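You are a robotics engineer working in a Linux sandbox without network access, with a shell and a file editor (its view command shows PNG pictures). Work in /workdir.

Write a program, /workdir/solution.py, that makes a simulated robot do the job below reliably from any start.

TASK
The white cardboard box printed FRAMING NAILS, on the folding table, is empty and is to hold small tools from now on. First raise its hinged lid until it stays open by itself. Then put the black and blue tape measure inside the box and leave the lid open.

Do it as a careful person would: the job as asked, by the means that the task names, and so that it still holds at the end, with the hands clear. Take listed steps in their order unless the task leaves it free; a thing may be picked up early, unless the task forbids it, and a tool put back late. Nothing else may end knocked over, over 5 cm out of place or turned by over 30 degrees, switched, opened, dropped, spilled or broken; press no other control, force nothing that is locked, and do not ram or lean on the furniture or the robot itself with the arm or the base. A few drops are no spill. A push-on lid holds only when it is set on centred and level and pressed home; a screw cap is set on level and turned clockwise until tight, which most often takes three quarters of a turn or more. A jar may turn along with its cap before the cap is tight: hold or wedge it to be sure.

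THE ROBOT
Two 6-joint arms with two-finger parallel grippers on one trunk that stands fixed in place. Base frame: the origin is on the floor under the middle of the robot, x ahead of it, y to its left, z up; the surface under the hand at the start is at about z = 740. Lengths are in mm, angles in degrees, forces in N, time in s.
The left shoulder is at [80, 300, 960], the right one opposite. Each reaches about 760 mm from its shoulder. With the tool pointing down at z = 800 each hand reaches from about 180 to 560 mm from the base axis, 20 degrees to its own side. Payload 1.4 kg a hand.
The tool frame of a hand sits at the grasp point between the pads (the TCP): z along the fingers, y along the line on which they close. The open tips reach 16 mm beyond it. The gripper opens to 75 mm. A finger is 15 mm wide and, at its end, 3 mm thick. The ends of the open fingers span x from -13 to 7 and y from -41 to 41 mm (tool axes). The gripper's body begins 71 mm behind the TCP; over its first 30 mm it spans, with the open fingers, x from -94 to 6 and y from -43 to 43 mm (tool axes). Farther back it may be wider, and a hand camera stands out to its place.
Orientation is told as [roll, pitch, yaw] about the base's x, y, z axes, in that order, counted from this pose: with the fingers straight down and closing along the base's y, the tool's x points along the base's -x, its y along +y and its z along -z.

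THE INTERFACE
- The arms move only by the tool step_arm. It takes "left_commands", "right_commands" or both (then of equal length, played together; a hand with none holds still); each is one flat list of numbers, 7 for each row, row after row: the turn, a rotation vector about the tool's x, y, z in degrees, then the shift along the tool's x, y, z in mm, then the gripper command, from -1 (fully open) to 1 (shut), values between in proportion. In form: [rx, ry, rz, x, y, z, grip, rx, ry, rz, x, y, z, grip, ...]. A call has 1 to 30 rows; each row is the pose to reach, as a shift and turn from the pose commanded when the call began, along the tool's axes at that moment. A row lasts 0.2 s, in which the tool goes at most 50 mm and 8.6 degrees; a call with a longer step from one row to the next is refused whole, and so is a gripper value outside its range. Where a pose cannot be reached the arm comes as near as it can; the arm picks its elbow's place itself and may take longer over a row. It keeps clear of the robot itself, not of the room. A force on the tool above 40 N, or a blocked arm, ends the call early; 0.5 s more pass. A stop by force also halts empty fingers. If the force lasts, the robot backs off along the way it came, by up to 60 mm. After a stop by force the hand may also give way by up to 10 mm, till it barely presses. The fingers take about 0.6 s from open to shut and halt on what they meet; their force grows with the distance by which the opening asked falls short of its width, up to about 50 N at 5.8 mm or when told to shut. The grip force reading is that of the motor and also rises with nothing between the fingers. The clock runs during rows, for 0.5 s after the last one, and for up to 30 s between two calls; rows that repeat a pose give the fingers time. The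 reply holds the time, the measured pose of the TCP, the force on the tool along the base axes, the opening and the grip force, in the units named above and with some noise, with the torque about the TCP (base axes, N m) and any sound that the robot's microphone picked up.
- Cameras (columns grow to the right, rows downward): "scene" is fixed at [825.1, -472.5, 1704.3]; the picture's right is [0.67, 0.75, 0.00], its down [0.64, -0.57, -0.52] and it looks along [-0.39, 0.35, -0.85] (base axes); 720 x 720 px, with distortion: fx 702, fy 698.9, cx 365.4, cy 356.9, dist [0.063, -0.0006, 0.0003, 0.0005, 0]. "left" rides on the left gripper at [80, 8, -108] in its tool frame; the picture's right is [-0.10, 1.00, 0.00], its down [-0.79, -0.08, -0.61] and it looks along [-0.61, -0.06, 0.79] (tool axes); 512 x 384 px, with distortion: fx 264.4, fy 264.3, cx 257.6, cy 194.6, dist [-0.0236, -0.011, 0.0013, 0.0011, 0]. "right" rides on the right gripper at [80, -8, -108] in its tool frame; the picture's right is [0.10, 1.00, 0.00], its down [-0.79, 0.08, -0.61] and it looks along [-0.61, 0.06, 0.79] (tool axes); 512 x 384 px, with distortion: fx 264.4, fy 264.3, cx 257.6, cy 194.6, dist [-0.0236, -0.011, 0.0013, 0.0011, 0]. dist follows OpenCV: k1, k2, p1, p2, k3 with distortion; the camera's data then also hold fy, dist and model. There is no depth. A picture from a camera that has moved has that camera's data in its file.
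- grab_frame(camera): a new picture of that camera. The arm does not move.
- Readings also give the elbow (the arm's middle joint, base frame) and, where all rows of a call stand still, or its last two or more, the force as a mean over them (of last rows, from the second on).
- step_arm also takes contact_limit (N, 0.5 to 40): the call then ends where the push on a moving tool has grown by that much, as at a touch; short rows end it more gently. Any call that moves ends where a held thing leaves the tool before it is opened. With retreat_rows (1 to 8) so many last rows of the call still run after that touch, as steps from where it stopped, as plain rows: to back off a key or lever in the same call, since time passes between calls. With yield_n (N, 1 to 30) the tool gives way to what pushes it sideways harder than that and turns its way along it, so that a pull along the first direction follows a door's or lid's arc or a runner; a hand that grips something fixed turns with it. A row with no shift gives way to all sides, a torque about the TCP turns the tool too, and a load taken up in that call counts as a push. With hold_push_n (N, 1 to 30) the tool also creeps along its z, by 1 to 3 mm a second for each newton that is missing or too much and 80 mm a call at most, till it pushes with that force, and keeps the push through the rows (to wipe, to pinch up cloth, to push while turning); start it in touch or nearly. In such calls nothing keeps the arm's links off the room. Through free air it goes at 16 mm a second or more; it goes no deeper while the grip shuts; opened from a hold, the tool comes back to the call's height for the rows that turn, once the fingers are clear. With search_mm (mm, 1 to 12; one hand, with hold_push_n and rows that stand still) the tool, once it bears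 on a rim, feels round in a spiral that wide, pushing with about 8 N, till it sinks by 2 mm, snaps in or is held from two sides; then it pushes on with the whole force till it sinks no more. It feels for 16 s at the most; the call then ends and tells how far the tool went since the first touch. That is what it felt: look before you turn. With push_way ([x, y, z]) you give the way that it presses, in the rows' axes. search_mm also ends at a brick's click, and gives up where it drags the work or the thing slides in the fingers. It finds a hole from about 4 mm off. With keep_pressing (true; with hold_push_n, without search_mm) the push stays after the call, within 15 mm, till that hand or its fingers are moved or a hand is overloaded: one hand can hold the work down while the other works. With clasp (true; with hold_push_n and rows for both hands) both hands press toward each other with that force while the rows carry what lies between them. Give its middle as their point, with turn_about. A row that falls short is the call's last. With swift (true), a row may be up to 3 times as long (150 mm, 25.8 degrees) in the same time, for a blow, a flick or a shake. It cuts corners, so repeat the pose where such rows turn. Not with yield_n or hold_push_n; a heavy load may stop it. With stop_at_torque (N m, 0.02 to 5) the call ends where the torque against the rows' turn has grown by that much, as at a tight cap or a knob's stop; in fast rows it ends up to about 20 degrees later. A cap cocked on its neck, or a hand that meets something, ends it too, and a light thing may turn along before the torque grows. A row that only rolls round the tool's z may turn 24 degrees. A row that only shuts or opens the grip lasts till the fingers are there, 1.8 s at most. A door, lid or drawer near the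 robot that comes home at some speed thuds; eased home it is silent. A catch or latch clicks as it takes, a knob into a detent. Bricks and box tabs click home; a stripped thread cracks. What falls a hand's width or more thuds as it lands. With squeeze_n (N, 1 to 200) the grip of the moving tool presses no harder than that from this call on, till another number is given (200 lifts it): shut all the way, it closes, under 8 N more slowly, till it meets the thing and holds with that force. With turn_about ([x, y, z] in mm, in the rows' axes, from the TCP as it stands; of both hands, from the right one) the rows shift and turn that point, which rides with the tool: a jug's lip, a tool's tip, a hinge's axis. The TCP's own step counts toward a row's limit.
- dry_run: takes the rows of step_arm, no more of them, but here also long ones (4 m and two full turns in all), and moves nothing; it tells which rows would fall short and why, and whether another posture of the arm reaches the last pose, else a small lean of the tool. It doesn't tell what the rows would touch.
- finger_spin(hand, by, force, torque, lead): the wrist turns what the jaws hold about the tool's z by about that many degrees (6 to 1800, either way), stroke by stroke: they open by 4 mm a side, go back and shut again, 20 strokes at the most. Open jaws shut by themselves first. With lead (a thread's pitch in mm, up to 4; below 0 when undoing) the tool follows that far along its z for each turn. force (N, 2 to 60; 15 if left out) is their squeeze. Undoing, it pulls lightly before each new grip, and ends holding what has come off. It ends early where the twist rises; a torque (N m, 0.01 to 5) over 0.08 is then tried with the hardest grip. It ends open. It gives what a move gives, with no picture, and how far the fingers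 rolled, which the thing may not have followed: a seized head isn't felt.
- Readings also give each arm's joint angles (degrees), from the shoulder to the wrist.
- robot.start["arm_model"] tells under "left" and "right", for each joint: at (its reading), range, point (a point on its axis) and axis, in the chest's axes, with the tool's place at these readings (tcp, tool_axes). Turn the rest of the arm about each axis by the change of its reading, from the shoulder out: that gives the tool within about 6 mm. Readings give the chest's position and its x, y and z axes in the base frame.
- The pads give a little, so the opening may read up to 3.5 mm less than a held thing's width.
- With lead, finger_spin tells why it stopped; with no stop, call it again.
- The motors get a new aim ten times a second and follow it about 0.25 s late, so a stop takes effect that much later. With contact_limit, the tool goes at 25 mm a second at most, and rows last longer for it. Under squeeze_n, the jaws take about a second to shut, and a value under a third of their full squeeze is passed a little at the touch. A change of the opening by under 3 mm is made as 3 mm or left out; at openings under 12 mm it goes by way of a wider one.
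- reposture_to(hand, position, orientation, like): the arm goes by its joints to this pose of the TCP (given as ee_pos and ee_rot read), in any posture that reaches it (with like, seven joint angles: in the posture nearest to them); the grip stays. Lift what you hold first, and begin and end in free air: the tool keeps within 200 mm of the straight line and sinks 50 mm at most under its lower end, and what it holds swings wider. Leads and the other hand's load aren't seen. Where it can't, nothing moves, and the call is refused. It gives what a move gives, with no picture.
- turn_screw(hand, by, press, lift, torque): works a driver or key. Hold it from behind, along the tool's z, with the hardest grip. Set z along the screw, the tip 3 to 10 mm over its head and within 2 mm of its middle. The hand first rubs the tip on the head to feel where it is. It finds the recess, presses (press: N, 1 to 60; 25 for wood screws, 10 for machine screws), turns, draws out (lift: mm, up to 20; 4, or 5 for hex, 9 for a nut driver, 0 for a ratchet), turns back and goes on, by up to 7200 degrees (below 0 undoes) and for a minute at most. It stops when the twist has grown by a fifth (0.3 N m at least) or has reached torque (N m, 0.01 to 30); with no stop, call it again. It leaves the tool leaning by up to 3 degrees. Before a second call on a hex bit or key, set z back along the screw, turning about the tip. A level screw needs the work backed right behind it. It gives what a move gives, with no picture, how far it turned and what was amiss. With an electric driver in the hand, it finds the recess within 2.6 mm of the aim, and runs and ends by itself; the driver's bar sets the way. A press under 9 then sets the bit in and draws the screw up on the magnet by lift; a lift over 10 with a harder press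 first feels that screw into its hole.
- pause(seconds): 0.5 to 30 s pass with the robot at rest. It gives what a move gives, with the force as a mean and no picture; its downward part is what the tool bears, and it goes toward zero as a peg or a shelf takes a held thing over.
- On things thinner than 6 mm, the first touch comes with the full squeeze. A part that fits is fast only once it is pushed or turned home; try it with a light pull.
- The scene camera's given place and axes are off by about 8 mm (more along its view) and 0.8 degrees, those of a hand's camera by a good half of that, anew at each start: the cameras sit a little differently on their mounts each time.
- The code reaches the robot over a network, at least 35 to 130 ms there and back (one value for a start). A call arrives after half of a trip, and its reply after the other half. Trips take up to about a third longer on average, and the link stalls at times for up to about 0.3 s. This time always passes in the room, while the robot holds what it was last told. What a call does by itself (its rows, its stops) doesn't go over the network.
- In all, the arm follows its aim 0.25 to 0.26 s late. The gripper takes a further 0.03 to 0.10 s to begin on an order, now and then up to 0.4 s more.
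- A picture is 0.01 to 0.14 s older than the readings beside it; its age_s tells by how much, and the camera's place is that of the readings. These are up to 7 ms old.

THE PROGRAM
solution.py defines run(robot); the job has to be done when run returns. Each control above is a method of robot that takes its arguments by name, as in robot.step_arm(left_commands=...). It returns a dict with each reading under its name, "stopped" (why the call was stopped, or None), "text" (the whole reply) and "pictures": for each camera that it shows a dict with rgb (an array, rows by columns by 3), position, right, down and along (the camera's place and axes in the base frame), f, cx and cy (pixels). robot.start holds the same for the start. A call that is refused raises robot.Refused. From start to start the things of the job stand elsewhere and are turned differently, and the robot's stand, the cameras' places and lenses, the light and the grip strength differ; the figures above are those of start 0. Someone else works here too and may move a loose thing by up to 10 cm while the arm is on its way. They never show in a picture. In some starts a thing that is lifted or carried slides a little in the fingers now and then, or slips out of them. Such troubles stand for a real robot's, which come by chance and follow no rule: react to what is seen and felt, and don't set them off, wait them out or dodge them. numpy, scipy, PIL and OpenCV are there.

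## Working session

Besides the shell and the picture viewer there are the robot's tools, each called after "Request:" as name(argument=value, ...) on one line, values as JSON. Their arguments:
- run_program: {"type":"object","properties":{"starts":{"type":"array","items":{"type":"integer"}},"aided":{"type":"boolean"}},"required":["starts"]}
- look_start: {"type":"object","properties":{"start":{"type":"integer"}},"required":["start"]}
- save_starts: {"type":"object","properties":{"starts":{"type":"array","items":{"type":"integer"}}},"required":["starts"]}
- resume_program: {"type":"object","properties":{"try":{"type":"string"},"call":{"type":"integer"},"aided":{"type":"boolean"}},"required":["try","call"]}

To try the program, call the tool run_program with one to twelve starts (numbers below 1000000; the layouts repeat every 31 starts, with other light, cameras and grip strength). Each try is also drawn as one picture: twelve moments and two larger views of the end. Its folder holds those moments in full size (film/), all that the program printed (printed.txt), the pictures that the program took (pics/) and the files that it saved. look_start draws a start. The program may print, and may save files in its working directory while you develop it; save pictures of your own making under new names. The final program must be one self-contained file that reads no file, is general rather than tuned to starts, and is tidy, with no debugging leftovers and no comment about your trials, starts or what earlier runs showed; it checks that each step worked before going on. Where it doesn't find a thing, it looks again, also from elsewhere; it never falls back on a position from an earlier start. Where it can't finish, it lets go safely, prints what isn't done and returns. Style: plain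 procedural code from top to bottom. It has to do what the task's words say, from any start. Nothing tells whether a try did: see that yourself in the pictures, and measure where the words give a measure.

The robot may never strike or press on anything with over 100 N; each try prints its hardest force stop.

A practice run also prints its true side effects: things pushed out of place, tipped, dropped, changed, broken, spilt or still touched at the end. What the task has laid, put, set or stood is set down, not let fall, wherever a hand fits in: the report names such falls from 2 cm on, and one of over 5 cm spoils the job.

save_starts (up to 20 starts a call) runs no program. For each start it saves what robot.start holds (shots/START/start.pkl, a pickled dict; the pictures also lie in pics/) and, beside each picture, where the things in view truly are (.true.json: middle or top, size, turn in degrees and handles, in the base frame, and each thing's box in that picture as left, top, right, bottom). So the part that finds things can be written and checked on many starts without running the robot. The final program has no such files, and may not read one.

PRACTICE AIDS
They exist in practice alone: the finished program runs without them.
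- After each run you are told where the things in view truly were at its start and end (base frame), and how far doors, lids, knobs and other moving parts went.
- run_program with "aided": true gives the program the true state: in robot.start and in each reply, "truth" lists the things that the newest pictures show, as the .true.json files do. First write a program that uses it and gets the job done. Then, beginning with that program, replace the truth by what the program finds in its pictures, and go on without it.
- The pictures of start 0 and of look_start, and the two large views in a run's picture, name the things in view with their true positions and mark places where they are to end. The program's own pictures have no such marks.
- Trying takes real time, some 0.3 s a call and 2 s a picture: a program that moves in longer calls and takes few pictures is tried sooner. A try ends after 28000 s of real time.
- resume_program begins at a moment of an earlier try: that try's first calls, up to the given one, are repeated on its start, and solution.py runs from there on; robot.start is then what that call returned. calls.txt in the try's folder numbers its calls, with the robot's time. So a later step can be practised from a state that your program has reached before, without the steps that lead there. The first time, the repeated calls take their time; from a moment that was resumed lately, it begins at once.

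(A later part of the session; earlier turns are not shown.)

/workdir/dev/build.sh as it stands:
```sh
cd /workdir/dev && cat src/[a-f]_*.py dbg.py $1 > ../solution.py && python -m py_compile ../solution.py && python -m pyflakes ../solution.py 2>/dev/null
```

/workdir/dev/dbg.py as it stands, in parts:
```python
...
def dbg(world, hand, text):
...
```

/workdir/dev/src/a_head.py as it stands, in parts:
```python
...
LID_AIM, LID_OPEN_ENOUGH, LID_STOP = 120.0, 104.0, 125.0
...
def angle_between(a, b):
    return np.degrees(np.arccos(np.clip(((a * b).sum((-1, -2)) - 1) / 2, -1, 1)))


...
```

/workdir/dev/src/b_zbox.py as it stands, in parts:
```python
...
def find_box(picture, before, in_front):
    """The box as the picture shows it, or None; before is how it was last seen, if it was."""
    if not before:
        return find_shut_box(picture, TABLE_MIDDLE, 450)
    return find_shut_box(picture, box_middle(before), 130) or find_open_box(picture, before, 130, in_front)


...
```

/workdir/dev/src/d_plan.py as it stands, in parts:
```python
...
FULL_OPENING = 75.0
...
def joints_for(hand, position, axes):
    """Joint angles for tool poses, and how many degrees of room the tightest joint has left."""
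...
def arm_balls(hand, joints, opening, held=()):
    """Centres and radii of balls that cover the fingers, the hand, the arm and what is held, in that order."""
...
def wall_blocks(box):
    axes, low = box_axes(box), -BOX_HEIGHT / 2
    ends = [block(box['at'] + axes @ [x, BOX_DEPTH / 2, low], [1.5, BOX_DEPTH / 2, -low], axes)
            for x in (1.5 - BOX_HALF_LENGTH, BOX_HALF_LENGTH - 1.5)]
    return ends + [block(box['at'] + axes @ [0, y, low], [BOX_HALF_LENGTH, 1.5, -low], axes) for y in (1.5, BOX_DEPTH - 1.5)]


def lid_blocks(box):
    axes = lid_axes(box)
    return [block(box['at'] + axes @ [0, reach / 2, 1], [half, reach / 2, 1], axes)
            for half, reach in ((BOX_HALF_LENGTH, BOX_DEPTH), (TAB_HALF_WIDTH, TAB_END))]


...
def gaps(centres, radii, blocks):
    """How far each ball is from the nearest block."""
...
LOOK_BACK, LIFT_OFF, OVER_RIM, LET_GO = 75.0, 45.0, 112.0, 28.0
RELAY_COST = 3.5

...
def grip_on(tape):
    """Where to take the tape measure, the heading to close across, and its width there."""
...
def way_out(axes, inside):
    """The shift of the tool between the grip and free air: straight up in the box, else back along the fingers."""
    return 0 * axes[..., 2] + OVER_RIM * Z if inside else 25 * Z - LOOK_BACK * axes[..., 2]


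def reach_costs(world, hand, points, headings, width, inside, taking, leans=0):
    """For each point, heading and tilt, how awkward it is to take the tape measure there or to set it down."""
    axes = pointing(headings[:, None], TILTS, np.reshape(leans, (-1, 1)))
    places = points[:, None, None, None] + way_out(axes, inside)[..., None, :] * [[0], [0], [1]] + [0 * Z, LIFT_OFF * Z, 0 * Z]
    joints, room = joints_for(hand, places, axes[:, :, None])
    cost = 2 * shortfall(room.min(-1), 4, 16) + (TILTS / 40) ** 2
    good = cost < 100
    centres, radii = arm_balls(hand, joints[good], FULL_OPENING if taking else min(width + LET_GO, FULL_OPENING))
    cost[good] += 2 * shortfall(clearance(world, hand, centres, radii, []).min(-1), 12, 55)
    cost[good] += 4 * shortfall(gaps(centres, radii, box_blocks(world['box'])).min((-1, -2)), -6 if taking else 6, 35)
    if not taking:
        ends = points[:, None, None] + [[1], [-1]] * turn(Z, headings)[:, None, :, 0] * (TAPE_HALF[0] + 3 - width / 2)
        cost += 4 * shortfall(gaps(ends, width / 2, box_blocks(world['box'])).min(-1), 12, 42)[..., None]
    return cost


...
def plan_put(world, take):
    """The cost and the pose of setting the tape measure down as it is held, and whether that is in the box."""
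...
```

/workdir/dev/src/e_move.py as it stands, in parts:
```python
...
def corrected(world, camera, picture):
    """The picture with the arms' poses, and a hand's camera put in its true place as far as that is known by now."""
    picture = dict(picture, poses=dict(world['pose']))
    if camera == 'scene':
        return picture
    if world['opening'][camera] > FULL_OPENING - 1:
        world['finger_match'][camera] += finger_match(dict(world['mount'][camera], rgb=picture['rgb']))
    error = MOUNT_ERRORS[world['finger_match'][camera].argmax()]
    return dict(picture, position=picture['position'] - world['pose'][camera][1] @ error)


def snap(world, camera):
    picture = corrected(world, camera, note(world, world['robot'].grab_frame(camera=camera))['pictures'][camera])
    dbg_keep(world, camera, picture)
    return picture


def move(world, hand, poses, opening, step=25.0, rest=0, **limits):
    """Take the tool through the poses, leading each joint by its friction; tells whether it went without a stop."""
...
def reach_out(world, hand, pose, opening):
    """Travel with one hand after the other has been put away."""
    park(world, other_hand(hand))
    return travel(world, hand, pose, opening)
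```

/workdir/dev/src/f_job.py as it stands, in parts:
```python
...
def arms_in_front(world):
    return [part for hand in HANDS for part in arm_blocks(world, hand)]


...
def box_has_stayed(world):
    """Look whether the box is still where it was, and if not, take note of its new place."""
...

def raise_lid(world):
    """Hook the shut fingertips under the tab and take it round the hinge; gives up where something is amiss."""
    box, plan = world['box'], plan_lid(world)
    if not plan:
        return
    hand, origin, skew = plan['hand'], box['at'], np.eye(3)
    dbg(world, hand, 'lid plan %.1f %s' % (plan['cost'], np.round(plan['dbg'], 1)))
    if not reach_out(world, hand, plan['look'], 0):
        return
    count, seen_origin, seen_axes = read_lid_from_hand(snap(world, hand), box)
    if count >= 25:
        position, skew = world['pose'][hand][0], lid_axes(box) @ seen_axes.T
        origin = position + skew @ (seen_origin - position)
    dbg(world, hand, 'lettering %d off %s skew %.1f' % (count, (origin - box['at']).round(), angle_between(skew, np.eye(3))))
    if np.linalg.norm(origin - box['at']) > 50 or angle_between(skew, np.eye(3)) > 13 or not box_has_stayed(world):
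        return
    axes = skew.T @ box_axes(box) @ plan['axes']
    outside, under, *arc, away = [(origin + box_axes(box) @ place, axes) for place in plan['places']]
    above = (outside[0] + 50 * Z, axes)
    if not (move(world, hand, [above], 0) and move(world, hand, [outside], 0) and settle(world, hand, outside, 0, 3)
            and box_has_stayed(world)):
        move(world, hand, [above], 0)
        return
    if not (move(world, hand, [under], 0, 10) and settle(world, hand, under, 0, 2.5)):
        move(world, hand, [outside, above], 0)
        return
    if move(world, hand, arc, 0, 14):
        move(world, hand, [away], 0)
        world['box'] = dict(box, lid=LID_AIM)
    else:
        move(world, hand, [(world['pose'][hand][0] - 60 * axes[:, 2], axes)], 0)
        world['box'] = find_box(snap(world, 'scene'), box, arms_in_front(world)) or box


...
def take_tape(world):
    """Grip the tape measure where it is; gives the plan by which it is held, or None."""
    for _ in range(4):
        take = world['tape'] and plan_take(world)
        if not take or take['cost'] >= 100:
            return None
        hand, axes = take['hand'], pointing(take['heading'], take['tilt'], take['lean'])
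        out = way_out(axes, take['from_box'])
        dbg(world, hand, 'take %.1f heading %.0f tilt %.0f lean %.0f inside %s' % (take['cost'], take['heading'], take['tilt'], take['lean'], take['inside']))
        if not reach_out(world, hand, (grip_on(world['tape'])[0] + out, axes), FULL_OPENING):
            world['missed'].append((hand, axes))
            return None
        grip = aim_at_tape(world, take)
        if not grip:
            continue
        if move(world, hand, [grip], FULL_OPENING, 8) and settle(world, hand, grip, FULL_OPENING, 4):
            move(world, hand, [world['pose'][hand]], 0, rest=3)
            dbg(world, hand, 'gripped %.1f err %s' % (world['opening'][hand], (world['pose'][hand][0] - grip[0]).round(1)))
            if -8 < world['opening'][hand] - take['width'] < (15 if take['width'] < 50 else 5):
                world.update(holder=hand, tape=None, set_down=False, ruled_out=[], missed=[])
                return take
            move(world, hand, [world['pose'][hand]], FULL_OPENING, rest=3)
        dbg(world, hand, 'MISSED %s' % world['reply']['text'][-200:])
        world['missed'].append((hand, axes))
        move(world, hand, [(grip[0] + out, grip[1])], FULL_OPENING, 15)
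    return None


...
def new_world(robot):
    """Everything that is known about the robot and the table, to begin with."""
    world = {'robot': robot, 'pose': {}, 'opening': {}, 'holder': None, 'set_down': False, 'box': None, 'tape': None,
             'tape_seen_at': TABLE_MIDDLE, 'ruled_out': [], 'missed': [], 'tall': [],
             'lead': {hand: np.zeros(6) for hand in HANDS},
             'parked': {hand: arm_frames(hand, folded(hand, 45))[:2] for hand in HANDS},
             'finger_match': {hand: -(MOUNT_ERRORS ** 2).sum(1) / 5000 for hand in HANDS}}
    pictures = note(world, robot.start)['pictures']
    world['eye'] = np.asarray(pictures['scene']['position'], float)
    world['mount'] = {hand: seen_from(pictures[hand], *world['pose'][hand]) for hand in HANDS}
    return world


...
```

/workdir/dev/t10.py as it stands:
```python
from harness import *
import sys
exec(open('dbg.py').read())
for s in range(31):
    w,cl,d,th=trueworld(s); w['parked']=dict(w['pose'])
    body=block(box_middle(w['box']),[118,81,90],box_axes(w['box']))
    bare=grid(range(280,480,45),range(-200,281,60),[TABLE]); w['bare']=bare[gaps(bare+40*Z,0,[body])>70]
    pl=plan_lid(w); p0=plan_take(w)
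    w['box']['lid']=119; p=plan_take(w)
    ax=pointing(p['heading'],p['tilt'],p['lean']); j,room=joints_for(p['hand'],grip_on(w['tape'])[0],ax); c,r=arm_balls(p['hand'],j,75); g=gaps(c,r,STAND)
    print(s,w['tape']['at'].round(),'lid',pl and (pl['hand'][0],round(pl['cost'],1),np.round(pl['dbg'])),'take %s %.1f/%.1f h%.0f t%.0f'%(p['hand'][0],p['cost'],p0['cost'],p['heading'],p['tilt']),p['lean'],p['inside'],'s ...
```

```bash
cd /workdir/dev; python - <<'EOF'
p='src/e_move.py'; s=open(p).read()
s=s.replace('''    """The picture with the arms' poses, and a hand's camera put in its true place as far as that is known by now."""''',
'''    """The picture with the arms' poses, and its camera put in its true place as far as that is known by now."""''')
s=s.replace("""    if camera == 'scene':
        return picture
""","""    if camera == 'scene':
        return dict(picture, position=picture['position'] + world['scene_shift'])
""")
open(p,'w').write(s)

p='src/d_plan.py'; s=open(p).read()
s=s.replace("""    if not taking:
        ends""","""    cost[good] += (np.maximum(LID_BERTH - gaps(centres, radii, lid_blocks(world['box'])).min((-1, -2)), 0) / 14) ** 2
    if not taking:
        ends""")
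s=s.replace("RELAY_COST = 3.5","LID_BERTH, RELAY_COST = 55.0, 3.5")
open(p,'w').write(s)

p='src/f_job.py'; s=open(p).read()
s=s.replace('''def raise_lid(world):''','''def shift_scene(world, shift):
    """Correct the scene camera's place, and that of the things it has shown, by what a hand has measured."""
    world['scene_shift'] = world['scene_shift'] + shift
    for name in ('box', 'tape'):
        world[name] = world[name] and dict(world[name], at=world[name]['at'] + shift)


def raise_lid(world):''')
s=s.replace("""> 50 or angle_between(skew, np.eye(3)) > 13 or not box_has_stayed(world):
        return
""","""> 65 or angle_between(skew, np.eye(3)) > 14 or not box_has_stayed(world):
        return
    shift_scene(world, (origin - box['at']) * [1, 1, 0])
""")
s=s.replace("world['box'] = dict(box, lid=LID_AIM)","world['box'] = dict(world['box'], lid=LID_AIM)")
s=s.replace("""        world['box'] = find_box(snap(world, 'scene'), box, arms_in_front(world)) or box
""","""        world['box'] = find_box(snap(world, 'scene'), world['box'], arms_in_front(world)) or world['box']
""")
s=s.replace("""        out = way_out(axes, take['from_box'])
        dbg(world, hand, 'take""","""        out = way_out(axes, take['from_box'])
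        look = (grip_on(world['tape'])[0] + out, axes)
        dbg(world, hand, 'take""")
s=s.replace("reach_out(world, hand, (grip_on(world['tape'])[0] + out, axes), FULL_OPENING)","reach_out(world, hand, look, FULL_OPENING)")
s=s.replace("""        if not grip:
            continue
""","""        if not grip:
            move(world, hand, [look], FULL_OPENING, 15)
            continue
""")
s=s.replace("'MISSED %s' % world['reply']['text'][-200:]","'MISSED %s' % [l for l in world['reply']['text'].splitlines() if 'reach' in l]")
s=s.replace("'ruled_out': [], 'missed': [], 'tall': [],","'ruled_out': [], 'missed': [], 'tall': [], 'scene_shift': np.zeros(3),")
open(p,'w').write(s)
EOF
python - <<'EOF'
s=open('/workdir/dev/t10.py').read()
s=s.replace("    print(s,","""    pl_=grip_on(w['tape'])[0]+np.array([0*Z,LIFT_OFF*Z,way_out(ax,False)]); lg=gaps(*arm_balls(p['hand'],joints_for(p['hand'],pl_,np.array([ax]*3))[0],75),lid_blocks(w['box'])).min()
    c_,po,ins=plan_put(w,p); pl_=po[0]+np.array([0*Z,LIFT_OFF*Z,way_out(po[1],ins)]); cr=arm_balls(p['hand'],joints_for(p['hand'],pl_,np.array([po[1]]*3))[0],58)
    print('lidgap take %3.0f put %3.0f wall %3.0f aside %d'%(lg,gaps(*cr,lid_blocks(w['box'])).min(),gaps(*cr,wall_blocks(w['box'])).min(),(not p0['inside']) and p0['cost']<p['cost']-2),end=' ')
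    print(s,""")
open('/workdir/dev/t10.py','w').write(s)
EOF
python t10.py | sed 's/ lid (.*) take/ take/'; python t7.py 1 | tail -3; sh build.sh
```

```text
lidgap take 106 put  34 wall  12 aside 0 0 [433.  71. 773.] take r 5.4/5.4 h0 t22 0.0 True stand 121 ball 29
lidgap take 280 put  53 wall  30 aside 0 1 [378. 191. 773.] take r 4.4/4.4 h10 t38 0.0 True stand 53 ball 29
lidgap take 139 put  40 wall  37 aside 0 2 [447. 116. 773.] take r 2.4/2.3 h30 t30 0.0 True stand 145 ball 29
lidgap take  71 put  39 wall  37 aside 0 3 [241.  88. 773.] take r 5.2/5.1 h86 t30 0.0 True stand 12 ball 6
lidgap take 282 put  54 wall  30 aside 0 4 [397. 203. 773.] take r 3.4/3.4 h26 t38 0.0 True stand 84 ball 29
lidgap take  55 put  40 wall  37 aside 0 5 [448.  91. 773.] take r 4.6/4.5 h-37 t30 15.0 True stand 146 ball 29
lidgap take 120 put  35 wall  12 aside 0 6 [390. 203. 773.] take r 7.2/7.1 h49 t38 0.0 True stand 113 ball 29
lidgap take 230 put  48 wall  25 aside 0 7 [406. 123. 773.] take r 2.8/2.7 h85 t30 0.0 True stand 174 ball 36
lidgap take 228 put  39 wall  14 aside 0 8 [344.   1. 773.] take r 5.0/4.9 h66 t30 0.0 True stand 106 ball 29
lidgap take 184 put  36 wall  10 aside 0 9 [ 367. -102.  773.] take r 5.1/5.1 h37 t15 0.0 True stand 92 ball 29
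lidgap take  33 put  36 wall   9 aside 0 10 [296. 138. 773.] take r 8.1/8.5 h127 t15 0.0 True stand 43 ball 8
lidgap take 184 put  40 wall   7 aside 0 11 [431. 134. 773.] take r 6.0/6.0 h43 t30 0.0 True stand 147 ball 29
lidgap take  66 put  42 wall  37 aside 0 12 [342.   9. 773.] take r 2.8/2.7 h314 t30 0.0 True stand 64 ball 29
lidgap take  30 put 118 wall 213 aside 1 13 [343.  59. 773.] take l 11.8/6.0 h76 t-15 -15.0 False stand 111 ball 6
lidgap take  64 put  43 wall  36 aside 0 14 [303. 141. 773.] take r 2.0/1.9 h129 t30 0.0 True stand 64 ball 8
lidgap take  75 put  42 wall  37 aside 0 15 [397. -94. 773.] take r 2.1/2.0 h101 t30 0.0 True stand 164 ball 8
lidgap take 186 put  42 wall  40 aside 0 16 [224. 311. 773.] take l 6.6/6.6 h93 t22 15.0 True stand 13 ball 4
lidgap take  79 put 118 wall 212 aside 0 17 [439. 174. 773.] take l 5.4/5.4 h-97 t0 0.0 False stand 176 ball 36
lidgap take 168 put  36 wall   9 aside 0 18 [372. 211. 773.] take l 5.3/5.3 h20 t15 0.0 True stand 81 ball 29
lidgap take  55 put  82 wall 130 aside 1 19 [438. 155. 773.] take l 8.9/5.9 h17 t0 -15.0 False stand 166 ball 29
lidgap take  46 put  44 wall  36 aside 0 20 [455. 136. 773.] take r 3.5/3.6 h58 t30 0.0 True stand 180 ball 36
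lidgap take 263 put  42 wall  21 aside 0 21 [659. 164. 773.] take l 7.3/7.3 h34 t38 -15.0 True stand 180 ball 36
lidgap take  96 put  39 wall  37 aside 0 22 [232. 232. 773.] take l 6.0/5.9 h252 t30 -15.0 True stand 25 ball 14
lidgap take 332 put 105 wall 126 aside 0 23 [436. 313. 773.] take l 9.7/9.7 h-82 t0 0.0 False stand 174 ball 36
lidgap take 261 put  54 wall  30 aside 0 24 [432.  16. 773.] take r 3.3/3.3 h-11 t38 0.0 True stand 107 ball 29
lidgap take  58 put 118 wall 187 aside 0 25 [305.   9. 773.] take l 6.3/5.4 h214 t8 0.0 False stand 43 ball 17
lidgap take 101 put  34 wall  12 aside 0 26 [416. 153. 773.] take r 7.7/7.7 h-12 t22 15.0 True stand 103 ball 29
lidgap take 181 put  41 wall  37 aside 0 27 [260.  -3. 773.] take r 3.3/3.3 h125 t30 0.0 True stand 23 ball 8
lidgap take 250 put  40 wall  35 aside 0 28 [435.  98. 773.] take r 2.5/2.4 h33 t30 0.0 True stand 136 ball 29
lidgap take 180 put  49 wall  28 aside 0 29 [440. 182. 773.] take l 3.6/3.5 h-10 t38 0.0 True stand 115 ball 29
lidgap take 262 put  42 wall  36 aside 0 30 [355. 162. 773.] take r 2.0/1.9 h74 t30 0.0 True stand 124 ball 6
standing [np.float64(0.87), np.float64(0.98), np.float64(1.0), np.float64(1.0)]
lying [np.float64(0.69), np.float64(0.96), np.float64(0.98), np.float64(1.0)]
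in box [np.float64(0.13), np.float64(0.63), np.float64(0.87), np.float64(1.0)]
```

```bash
cd /workdir/dev; ls; ls src; wc -l src/*.py dbg.py; cat build.sh
```

```text
allpics.pkl
build.sh
c_tape_old.py
common.py
dbg.py
e1.py
e2.py
e3.py
e4.py
e5.py
e6.py
e7.py
feas.py
harness.py
kin.py
lib0.py
lid.npy
mktpl.py
print_b64.txt
sheet0.png
sheet1.png
sheet2.png
src
src_bak2
src_old
summ.py
t1.py
t10.py
t11.py
t12.npy
t12.py
t13.py
t14.py
t15.py
t2.py
t3.py
t4.py
t5.py
t6.py
t7.py
t8.py
t9.py
tpl_raw.pkl
x_dry.py
z.png
z.py
z1.png
a_head.py
b_vis.py
b_zbox.py
c_tape.py
d_plan.py
d_ztall.py
e_move.py
f_job.py
   80 src/a_head.py
  176 src/b_vis.py
  110 src/b_zbox.py
  114 src/c_tape.py
  388 src/d_plan.py
   65 src/d_ztall.py
  107 src/e_move.py
  314 src/f_job.py
   43 dbg.py
 1397 total
cd /workdir/dev && cat src/[a-f]_*.py dbg.py $1 > ../solution.py && python -m py_compile ../solution.py && python -m pyflakes ../solution.py 2>/dev/null
```

```bash
cd /workdir/dev; cat src/a_head.py src/b_vis.py src/b_zbox.py
```

```text
"""Open the FRAMING NAILS box by the tab of its lid and set the tape measure down inside it.

Lengths are in mm and angles in degrees. A pose is a position and a matrix whose columns are its axes.
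"""
import base64
import itertools
import zlib

import cv2
import numpy as np
from scipy.ndimage import map_coordinates
from scipy.optimize import least_squares, minimize
from scipy.spatial.transform import Rotation

X, Y, Z = np.eye(3)
HANDS = ('right', 'left')
TABLE = 740.0
TABLE_MIDDLE = np.array([480.0, 0.0, TABLE])

# The box. Its frame sits in the middle of the hinge: x along it, y toward the tab, z up.
BOX_HALF_LENGTH, BOX_DEPTH, BOX_HEIGHT, BOX_FLOOR = 117.5, 161.0, 85.0, 3.0
TAB_HALF_WIDTH, TAB_END = 25.0, 175.0
LID_THICKNESS = 2.0
LID_AIM, LID_OPEN_ENOUGH, LID_STOP = 120.0, 104.0, 125.0
# The lettering on the lid, one bit for each square millimetre.
LETTERING_BITS = (
    'eNrtWDtuHSEUHYQUurCBSGwkCttKYc0Quci2RnLhMluYyIVbpNdgiXADA5e/Yvs5UlKYxm/OGy6Hc7/Py/K+/r/1aYEB'
    'WwkcPbZRMAN2C87/IeCXTZi8g9NgwFzCxAPAHt4PIGJ3wMIhMmAqYvwOqA7fBWyPGHtwNBzMA5ZYEXAynEcDppNBAJE5'
    'INMNOHKQ+KVwDLENMeYoYvkiiyVoZry5p6Crp/iZNli0wxolvyRsrzARr44aROx8EA3Gz02yeIujINJljKEg+WpRJdNd'
    'gySPkfpqyWPN1TbEjjF0ZljtYly1i1kiXbsYCbYujgRZ6+KTzOl2Ux2I8WZ7X79g7c+4Flmb4a1yXq9gr4gbCKY7NUkC'
    'i+kV5Gb5Oiro1mWioL5WQTl67NytRrGkurLK+BQW+g0KDgQljAQFzEhPsFk0y9lrcJi/TbCPNz7BnhNTjxgxkxdnabBO'
    'sO21WVxfqGdfx2BdlnIM8nuwfQyKx/O8ppOIS8psVQiKp4jJI9XIYM9GDtymGhkOtNvJgcLCkAs9RFRpO7KCRCeVhCkK'
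    'esDFrCoKZhdv+zq4WBg5xCB1mSDLwsGPvQp+lXYcZbPDHRMXT7pQW+k+YDMbY5DAJAbl0Ek6l/UksFB/7gLDnBo0mIt2'
    'j9qgTnZVvZUmu32SNNUBCcoqZDLBKt5yq6OFPcl7+KTeFM3b+J9kGPKuywxV1ykY47En+IrUnqWxnNRBMXExVyNBto8E'
    'WddJ2nHL5fezqkm2dh5ML7atLn6sywytXFwiJJ4nmpLCToJNSfFPNnaZoiBNh4QvTNeLg3o3JUkUzlxrJmiyAkXBPbuI'
    'd9NMOIT3CspRwXAI0ZNOYv7QSd64Nj1piW+ZZmatzoxppQbMTzM342Slh1Cmk5b4YoLTaYbNp5n9Wk3hJ96YHhWZkyBT'
    'pQAjQWF4vhEq6H+H5PjFQi3ge2mJ93CJ2GO+Jf9mkrqXMg8eNsXnr2Ee9Pe2sp8HrTTMdPOgYZbYliCx1OaEQILWd0bZ'
    'dZLVt2eh+lIkFe/kFUrsrCuSfOe5GZPURZmmB0WCNlr2VJZMcE2WIeLxwGR5O0r/E7fRstReCDzw4jAWKXSF2hsj0Bdq'
    'dw4gbQx6npvqXOxLghiSRC0f8+9s9v6/hn+1fgO4OVaR')
LETTERING = np.unpackbits(np.frombuffer(zlib.decompress(base64.b64decode(LETTERING_BITS)), np.uint8))
LETTERING = cv2.GaussianBlur(LETTERING[:235 * 161].reshape(235, 161).T.astype(np.float32), (0, 0), 0.9)


def turn(axis, degrees):
    """Rotation matrices about a unit axis, one for each angle."""
    angle = np.radians(np.asarray(degrees, float))[..., None, None]
    cross = np.cross(np.eye(3), axis)
    return np.eye(3) + np.sin(angle) * cross + (1 - np.cos(angle)) * (cross @ cross)


def inverse(axes):
    return np.swapaxes(axes, -1, -2)


def angle_between(a, b):
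    return np.degrees(np.arccos(np.clip(((a * b).sum((-1, -2)) - 1) / 2, -1, 1)))


def grid(*ranges):
    return np.array(list(itertools.product(*ranges)), float)


def box_axes(box):
    return turn(Z, box['yaw'])


def lid_axes(box):
    return turn(Z, box['yaw']) @ turn(X, box['lid'])


def box_middle(box):
    return box['at'] + box_axes(box) @ [0, BOX_DEPTH / 2, 0]


def lid_is_open(box):
    return box['lid'] >= LID_OPEN_ENOUGH


def in_box(box, point):
    return bool((np.abs((point - box_middle(box)) @ box_axes(box))[:2] < [BOX_HALF_LENGTH, BOX_DEPTH / 2]).all())

# ---------------------------------------------------------------- pictures

def camera_axes(picture):
    return np.array([picture['right'], picture['down'], picture['along']], float).T


def seen_from(picture, origin, axes):
    """The picture with its camera's pose told in another frame."""
    return dict(picture, position=(picture['position'] - origin) @ axes,
                **{name: np.asarray(picture[name]) @ axes for name in ('right', 'down', 'along')})


def project(picture, points):
    """Pixels of base-frame points; points behind the camera land far outside the picture."""
    local = (points - picture['position']) @ camera_axes(picture)
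    depth = np.maximum(local[..., 2], 1e-3)
    x, y = local[..., 0] / depth, local[..., 1] / depth
    k1, k2, p1, p2, k3 = picture.get('dist', np.zeros(5))
    r2 = np.minimum(x * x + y * y, 2.0)
    gain = 1 + r2 * (k1 + r2 * (k2 + r2 * k3))
    u = (x * gain + np.clip(2 * p1 * x * y + p2 * (r2 + 2 * x * x), -1, 1)) * picture['f']
    v = (y * gain + np.clip(2 * p2 * x * y + p1 * (r2 + 2 * y * y), -1, 1)) * picture.get('fy', picture['f'])
    return np.clip(np.stack([u + picture['cx'], v + picture['cy']], -1), -9000, 9000)


def sight_lines(picture, pixels):
    """Unit vectors from the camera through the pixels."""
    lens = np.array([[picture['f'], 0, picture['cx']], [0, picture.get('fy', picture['f']), picture['cy']], [0, 0, 1]])
    flat = cv2.undistortPoints(np.reshape(pixels, (-1, 1, 2)).astype(float), lens,
                               np.asarray(picture.get('dist', np.zeros(5)), float))[:, 0]
    rays = np.c_[flat, np.ones(len(flat))] @ camera_axes(picture).T
    return (rays / np.linalg.norm(rays, axis=1, keepdims=True)).reshape(np.shape(pixels)[:-1] + (3,))


def point_at_height(picture, pixels, height):
    """Where the lines of sight through the pixels meet a level plane."""
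    rays = sight_lines(picture, pixels)
    return picture['position'] + rays * (height - picture['position'][2]) / np.minimum(rays[..., 2:], -1e-3)


def in_picture(picture, pixels, margin=0):
    rows, columns = picture['rgb'].shape[:2]
    return ((pixels >= margin) & (pixels <= [columns - 1 - margin, rows - 1 - margin])).all(-1)


def sample(image, pixels):
    return map_coordinates(image, [pixels[..., 1], pixels[..., 0]], order=1, mode='constant')


def ink_on_plane(picture, origin, axes, xs, ys):
    """The picture laid flat on a plane, as how much darker each spot is than the paper round it."""
    x, y = np.meshgrid(xs, ys)
    pixels = project(picture, origin + x[..., None] * axes[:, 0] + y[..., None] * axes[:, 1]).astype(np.float32)
    flat = cv2.remap(picture['rgb'][..., 0].astype(np.float32), pixels, None, cv2.INTER_LINEAR)
    size = 2 * int(7 / (xs[1] - xs[0])) + 1
    paper = cv2.morphologyEx(flat, cv2.MORPH_CLOSE, cv2.getStructuringElement(cv2.MORPH_ELLIPSE, (size, size)))
    return (paper - flat) / (paper + 8)


def correlate(image, pattern):
    """Normalised correlation at every shift, which blank parts of the image cannot win."""
    pattern = pattern - pattern.mean()
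    flat = np.full_like(pattern, 1 / pattern.size)
    spread = cv2.matchTemplate(image * image, flat, cv2.TM_CCORR) - cv2.matchTemplate(image, flat, cv2.TM_CCORR) ** 2
    return cv2.matchTemplate(image, pattern, cv2.TM_CCORR) / (pattern.size * pattern.std() * np.sqrt(spread + 0.002))


# ---------------------------------------------------------------- the hands' cameras

# The outline of an open finger as its hand's camera sees it, in the tool frame.
FINGER_OUTLINE = np.array([[-27, 38, -14], [-17.7, 38, 0], [-11.5, 38, 9], [-4, 38, 14.5], [6, 38, 16], [6, 40.6, 16],
                           [6, 42.9, 5], [6, 44.3, -5], [6, 48.8, -19]])
MOUNT_ERRORS = grid(*[np.arange(-14, 15)] * 3)


def finger_match(picture):
    """For each possible error of the camera's place on the hand, how well the open fingers' outline fits."""
    light = cv2.GaussianBlur(np.log(picture['rgb'][..., 0].astype(np.float32) + 8), (0, 0), 1.2)
    total = 0
    for side in (1, -1):
        corners = project(picture, FINGER_OUTLINE * [1, side, 1] + MOUNT_ERRORS[:, None])
        edges = np.diff(corners, axis=1)
        outward = 1.5 * side * edges[..., ::-1] * [1, -1] / np.linalg.norm(edges, axis=-1, keepdims=True)
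        for share in (0.25, 0.75):
            spots = corners[:, :-1] + share * edges
            contrast = sample(light, spots + outward) - sample(light, spots - outward)
            total += np.minimum(np.maximum(contrast, -0.5 * contrast), 0.5).mean(1) / 4
    return total


# ---------------------------------------------------------------- the lid's lettering

def search_lettering(picture, near, span, yaws):
    """The shut box whose lid matches the picture best within span of a point."""
    small = cv2.resize(LETTERING[:160, :234], None, fx=0.5, fy=0.5, interpolation=cv2.INTER_AREA)
    steps = np.arange(-span - 120, span + 121, 2.0)
    ink = ink_on_plane(picture, [near[0], near[1], TABLE + BOX_HEIGHT + LID_THICKNESS], np.eye(3), steps, steps)
    ink = cv2.GaussianBlur(ink, (0, 0), 1.0)
    best = (-1, None)
    for yaw in yaws:
        warp = cv2.getRotationMatrix2D((58.5, 40.0), -yaw, 1) + [[0, 0, 1.5], [0, 0, 20]]
        pattern = cv2.GaussianBlur(cv2.warpAffine(small, warp, (121, 121)), (0, 0), 1.0)
        _, score, _, (column, row) = cv2.minMaxLoc(correlate(ink, pattern))
        if score > best[0]:
            middle = np.array([near[0] + steps[column + 60], near[1] + steps[row + 60], TABLE + BOX_HEIGHT])
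            best = (score, {'at': middle - turn(Z, yaw) @ [0, BOX_DEPTH / 2, 0], 'yaw': float(yaw), 'lid': 0.0})
    return best[1]


def lettering_marks():
    """Spots of the lettering (column, row) that have edges both ways, so that they can be found again."""
    strength = cv2.cornerMinEigenVal(LETTERING, 19)
    marks = [(c, r) for c in range(27, 210, 10) for r in (28, 40, 53, 92, 108, 124)]
    return np.array([m for m in marks if strength[m[1], m[0]] > 0.12 * strength.max()])


MARKS = lettering_marks()
MARK_POINTS = np.c_[MARKS + 0.5 - [BOX_HALF_LENGTH, 0], np.full(len(MARKS), LID_THICKNESS)]


def match_marks(picture, origin, axes, span, half):
    """The marks that are found within span of where the lid's pose puts them, and their pixels."""
    pad = span + half
    xs, ys = np.arange(-pad, 235 + pad) + 0.5 - BOX_HALF_LENGTH, np.arange(-pad, 161 + pad) + 0.5
    ink = ink_on_plane(picture, origin + axes[:, 2] * LID_THICKNESS, axes, xs, ys)
    found, seen = [], []
    for point, (column, row) in zip(MARK_POINTS, MARKS):
        window = ink[row:row + 2 * pad + 1, column:column + 2 * pad + 1]
        patch = LETTERING[row - half:row + half + 1, column - half:column + half + 1]
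        scores = correlate(window, patch)
        _, score, _, (u, v) = cv2.minMaxLoc(scores)
        if score > 0.6 and 0 < u < 2 * span and 0 < v < 2 * span:
            peak = [(a - c) / (2 * (a + c - 2 * score) - 1e-6)
                    for a, c in (scores[v, [u - 1, u + 1]], scores[[v - 1, v + 1], u])]
            found.append(point)
            seen.append(point + [u - span + peak[0], v - span + peak[1], 0])
    return np.reshape(found, (-1, 3)), project(picture, origin + np.reshape(seen, (-1, 3)) @ axes.T)


def fit_lettering(picture, origin, axes, span):
    """The pose of the lid as this camera sees it, from a rough one, and how many marks agree with it."""
    start_origin, start_axes, eye = origin, axes, np.asarray(picture['position'])

    def moved(change):
        swing = Rotation.from_rotvec(change[:3], degrees=True).as_matrix()
        return eye + swing @ (start_origin - eye) + change[3:], swing @ start_axes

    def misses(change):
        at, turned = moved(change)
        return project(picture, at + points @ turned.T) - pixels

    change = np.zeros(6)
    for reach, half in ((span, 20), (15, 16), (7, 12), (4, 12)):
        points, pixels = match_marks(picture, origin, axes, reach, half)
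        if len(points) >= 5 and reach > 10:
            seen = point_at_height(seen_from(picture, origin, axes), pixels, LID_THICKNESS)[:, :2].astype(np.float32)
            agree = cv2.estimateAffine2D(points[:, :2].astype(np.float32), seen, ransacReprojThreshold=3.0)[1][:, 0] > 0
            points, pixels = points[agree], pixels[agree]
        if len(points) < 5:
            return 0, origin, axes
        change = least_squares(lambda c: np.r_[misses(c).ravel(), c[:3] / 8, c[3:] / 60], change, loss='soft_l1').x
        origin, axes = moved(change)
    return int((np.linalg.norm(misses(change), axis=1) < 1.2).sum()), origin, axes


def read_lid_from_hand(picture, box):
    """Like fit_lettering, for a hand's camera, whose aim is known only within some degrees."""
    eye, best = np.asarray(picture['position']), (0, None, None)
    for lean in ([0, 0, 0], [4, 0, 0], [-4, 0, 0], [0, 4, 0], [0, -4, 0]):
        swing = Rotation.from_rotvec(lean, degrees=True).as_matrix()
        fit = fit_lettering(picture, eye + swing @ (box['at'] - eye), swing @ lid_axes(box), 40)
        best = max(best, fit, key=lambda f: f[0])
        if best[0] >= 35:
            break
    return best

# ---------------------------------------------------------------- finding the box

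def edge_field(image):
    """For each pixel a complex number: its size tells how surely an edge runs there, half its angle across it."""
    light = cv2.GaussianBlur(np.log(image.astype(np.float32) + 12), (0, 0), 0.7)
    dx, dy = cv2.Sobel(light, -1, 1, 0), cv2.Sobel(light, -1, 0, 1)
    real, imaginary, energy = (cv2.GaussianBlur(part.sum(-1), (0, 0), 1.2)
                               for part in (dx * dx - dy * dy, 2 * dx * dy, dx * dx + dy * dy))
    return (real + 1j * imaginary) / (energy + 3 * np.median(energy) + 1e-6)


def hidden(points, eye, blocks):
    """Whether one of the blocks lies between the eye and each point."""
    result = False
    for middle, axes, half, rounding in blocks:
        start, sight = (points - middle) @ axes, (eye - points) @ axes
        length = np.linalg.norm(sight, axis=-1)
        faces = np.array([(side * (half + rounding) - start) / (sight + 1e-9) for side in (1, -1)])
        result = result | (np.maximum(faces.min(0).max(-1), 6 / length) < np.minimum(faces.max(0).min(-1), 1))
    return result


def dashes(*corners):
    """Short pieces, each a pair of ends, along the line through the corners."""
    runs = [np.linspace(a, b, int(np.linalg.norm(np.subtract(b, a)) / 8) + 1) for a, b in zip(corners, corners[1:])]
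    return np.concatenate([np.stack([run[:-1], run[1:]], 1) for run in runs])


def ring(grow, z):
    x, near, far = BOX_HALF_LENGTH + grow, -grow, BOX_DEPTH + grow
    return [(-x, near, z), (-x, far, z), (x, far, z), (x, near, z), (-x, near, z)]


TRAY_EDGES = np.concatenate([dashes(*ring(-1, 0.5)), dashes(*ring(-3.5, BOX_FLOOR - BOX_HEIGHT)),
                             dashes(*ring(0.5, -BOX_HEIGHT))]
                            + [dashes(*ends) for ends in zip(ring(-1, 0)[:4], ring(-1, -BOX_HEIGHT))])
LID_EDGES = np.concatenate([dashes(*ring(0.2, 1)[:4]),
                            dashes((-TAB_HALF_WIDTH, TAB_END + 0.2, 1), (TAB_HALF_WIDTH, TAB_END + 0.2, 1))])


def edge_match(picture, field, box, in_front):
    """How well each piece of the tray's and the lid's edges shows in the picture; 0 where it is hidden."""
    ends = box['at'] + np.concatenate([TRAY_EDGES @ box_axes(box).T, LID_EDGES @ lid_axes(box).T])
    pixels = project(picture, ends)
    along = (pixels[:, 1] - pixels[:, 0]) @ [1, 1j]
    match = -(sample(field, pixels.mean(1)) * np.conj(along) ** 2).real / (np.abs(along) ** 2 + 1)
    unseen = hidden(ends.mean(1), picture['position'], wall_blocks(box) + lid_blocks(box) + in_front)
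    return np.where(unseen | ~in_picture(picture, pixels.mean(1), 2), 0, match - 0.3)


def find_open_box(picture, before, span, in_front):
    """The box whose rim and raised lid fit the picture's edges best within span of where it was, or None."""
    steps = np.arange(-span - 150, span + 151, 2.0)
    plane = box_middle(before) + np.stack([*np.meshgrid(steps, steps), np.zeros((len(steps),) * 2)], -1)
    flat = edge_field(cv2.remap(picture['rgb'], project(picture, plane).astype(np.float32), None, cv2.INTER_LINEAR,
                                borderMode=cv2.BORDER_REPLICATE))
    flat = np.dstack([flat.real, flat.imag]).astype(np.float32)
    guesses = []
    for yaw in before['yaw'] + np.arange(-70, 71, 2.0):
        rim = np.zeros((151, 151, 2), np.float32)
        corners = ((np.array(ring(-1, 0)) - [0, BOX_DEPTH / 2, 0]) @ turn(Z, yaw).T)[:, :2] / 2 + 75
        for a, b in zip(corners, corners[1:]):
            across = -np.exp(2j * np.angle((b - a) @ [1, 1j]))
            cv2.line(rim, a.round().astype(int).tolist(), b.round().astype(int).tolist(), (across.real, across.imag))
        _, score, _, (column, row) = cv2.minMaxLoc(cv2.matchTemplate(flat, rim, cv2.TM_CCORR))
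        guesses.append((score / np.count_nonzero(rim.any(-1)), *plane[row + 75, column + 75, :2], yaw))
    field = edge_field(picture['rgb'])

    def box_at(values):
        middle = np.array([values[0], values[1], before['at'][2]])
        return {'at': middle - turn(Z, values[2]) @ [0, BOX_DEPTH / 2, 0], 'yaw': values[2], 'lid': values[3]}

    def misfit(values):
        return -edge_match(picture, field, box_at(values), in_front).sum()

    def refined(places):
        start = min(([*place, lid] for place in places for lid in np.arange(8, 130, 2.0)), key=misfit)
        simplex = start + np.vstack([np.zeros(4), np.diag([2, 2, 1, 1.5])])
        return minimize(misfit, start, method='Nelder-Mead', options={'initial_simplex': simplex, 'xatol': 0.2, 'fatol': 1})

    stayed, moved = refined([[*box_middle(before)[:2], before['yaw']]]), refined([guess[1:] for guess in sorted(guesses)[-4:]])
    box = box_at((moved if moved.fun < stayed.fun - 12 else stayed).x)
    match = edge_match(picture, field, box, in_front)
    box['dbg'] = (match[:len(TRAY_EDGES)].sum(), match[len(TRAY_EDGES):].sum())
    return box if match[:len(TRAY_EDGES)].sum() > 25 and match[len(TRAY_EDGES):].sum() > 7 else None


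def find_shut_box(picture, near, span):
    """The box, found by the lettering on its shut or barely raised lid within span of a point, or None."""
    guess = search_lettering(picture, near, span, np.arange(0, 360, 5))
    count, origin, axes = fit_lettering(picture, guess['at'], lid_axes(guess), 15)
    if count < 15:
        return None
    lid, yaw = np.degrees([np.arctan2(axes[2, 1], axes[2, 2]), np.arctan2(axes[1, 0], axes[0, 0])])
    lid = lid if lid > 8 else 0.0
    centre = turn(Z, yaw) @ turn(X, lid) @ [0, BOX_DEPTH / 2, LID_THICKNESS]
    pixel = project(picture, origin + axes @ [0, BOX_DEPTH / 2, LID_THICKNESS])
    return {'at': point_at_height(picture, pixel, TABLE + BOX_HEIGHT + centre[2]) - centre, 'yaw': yaw, 'lid': lid, 'dbg': (count,)}


def find_box(picture, before, in_front):
    """The box as the picture shows it, or None; before is how it was last seen, if it was."""
    if not before:
        return find_shut_box(picture, TABLE_MIDDLE, 450)
    return find_shut_box(picture, box_middle(before), 130) or find_open_box(picture, before, 130, in_front)


def box_has_moved(before, now):
    return np.linalg.norm(box_middle(now) - box_middle(before)) > 12 or angle_between(box_axes(now), box_axes(before)) > 6
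```

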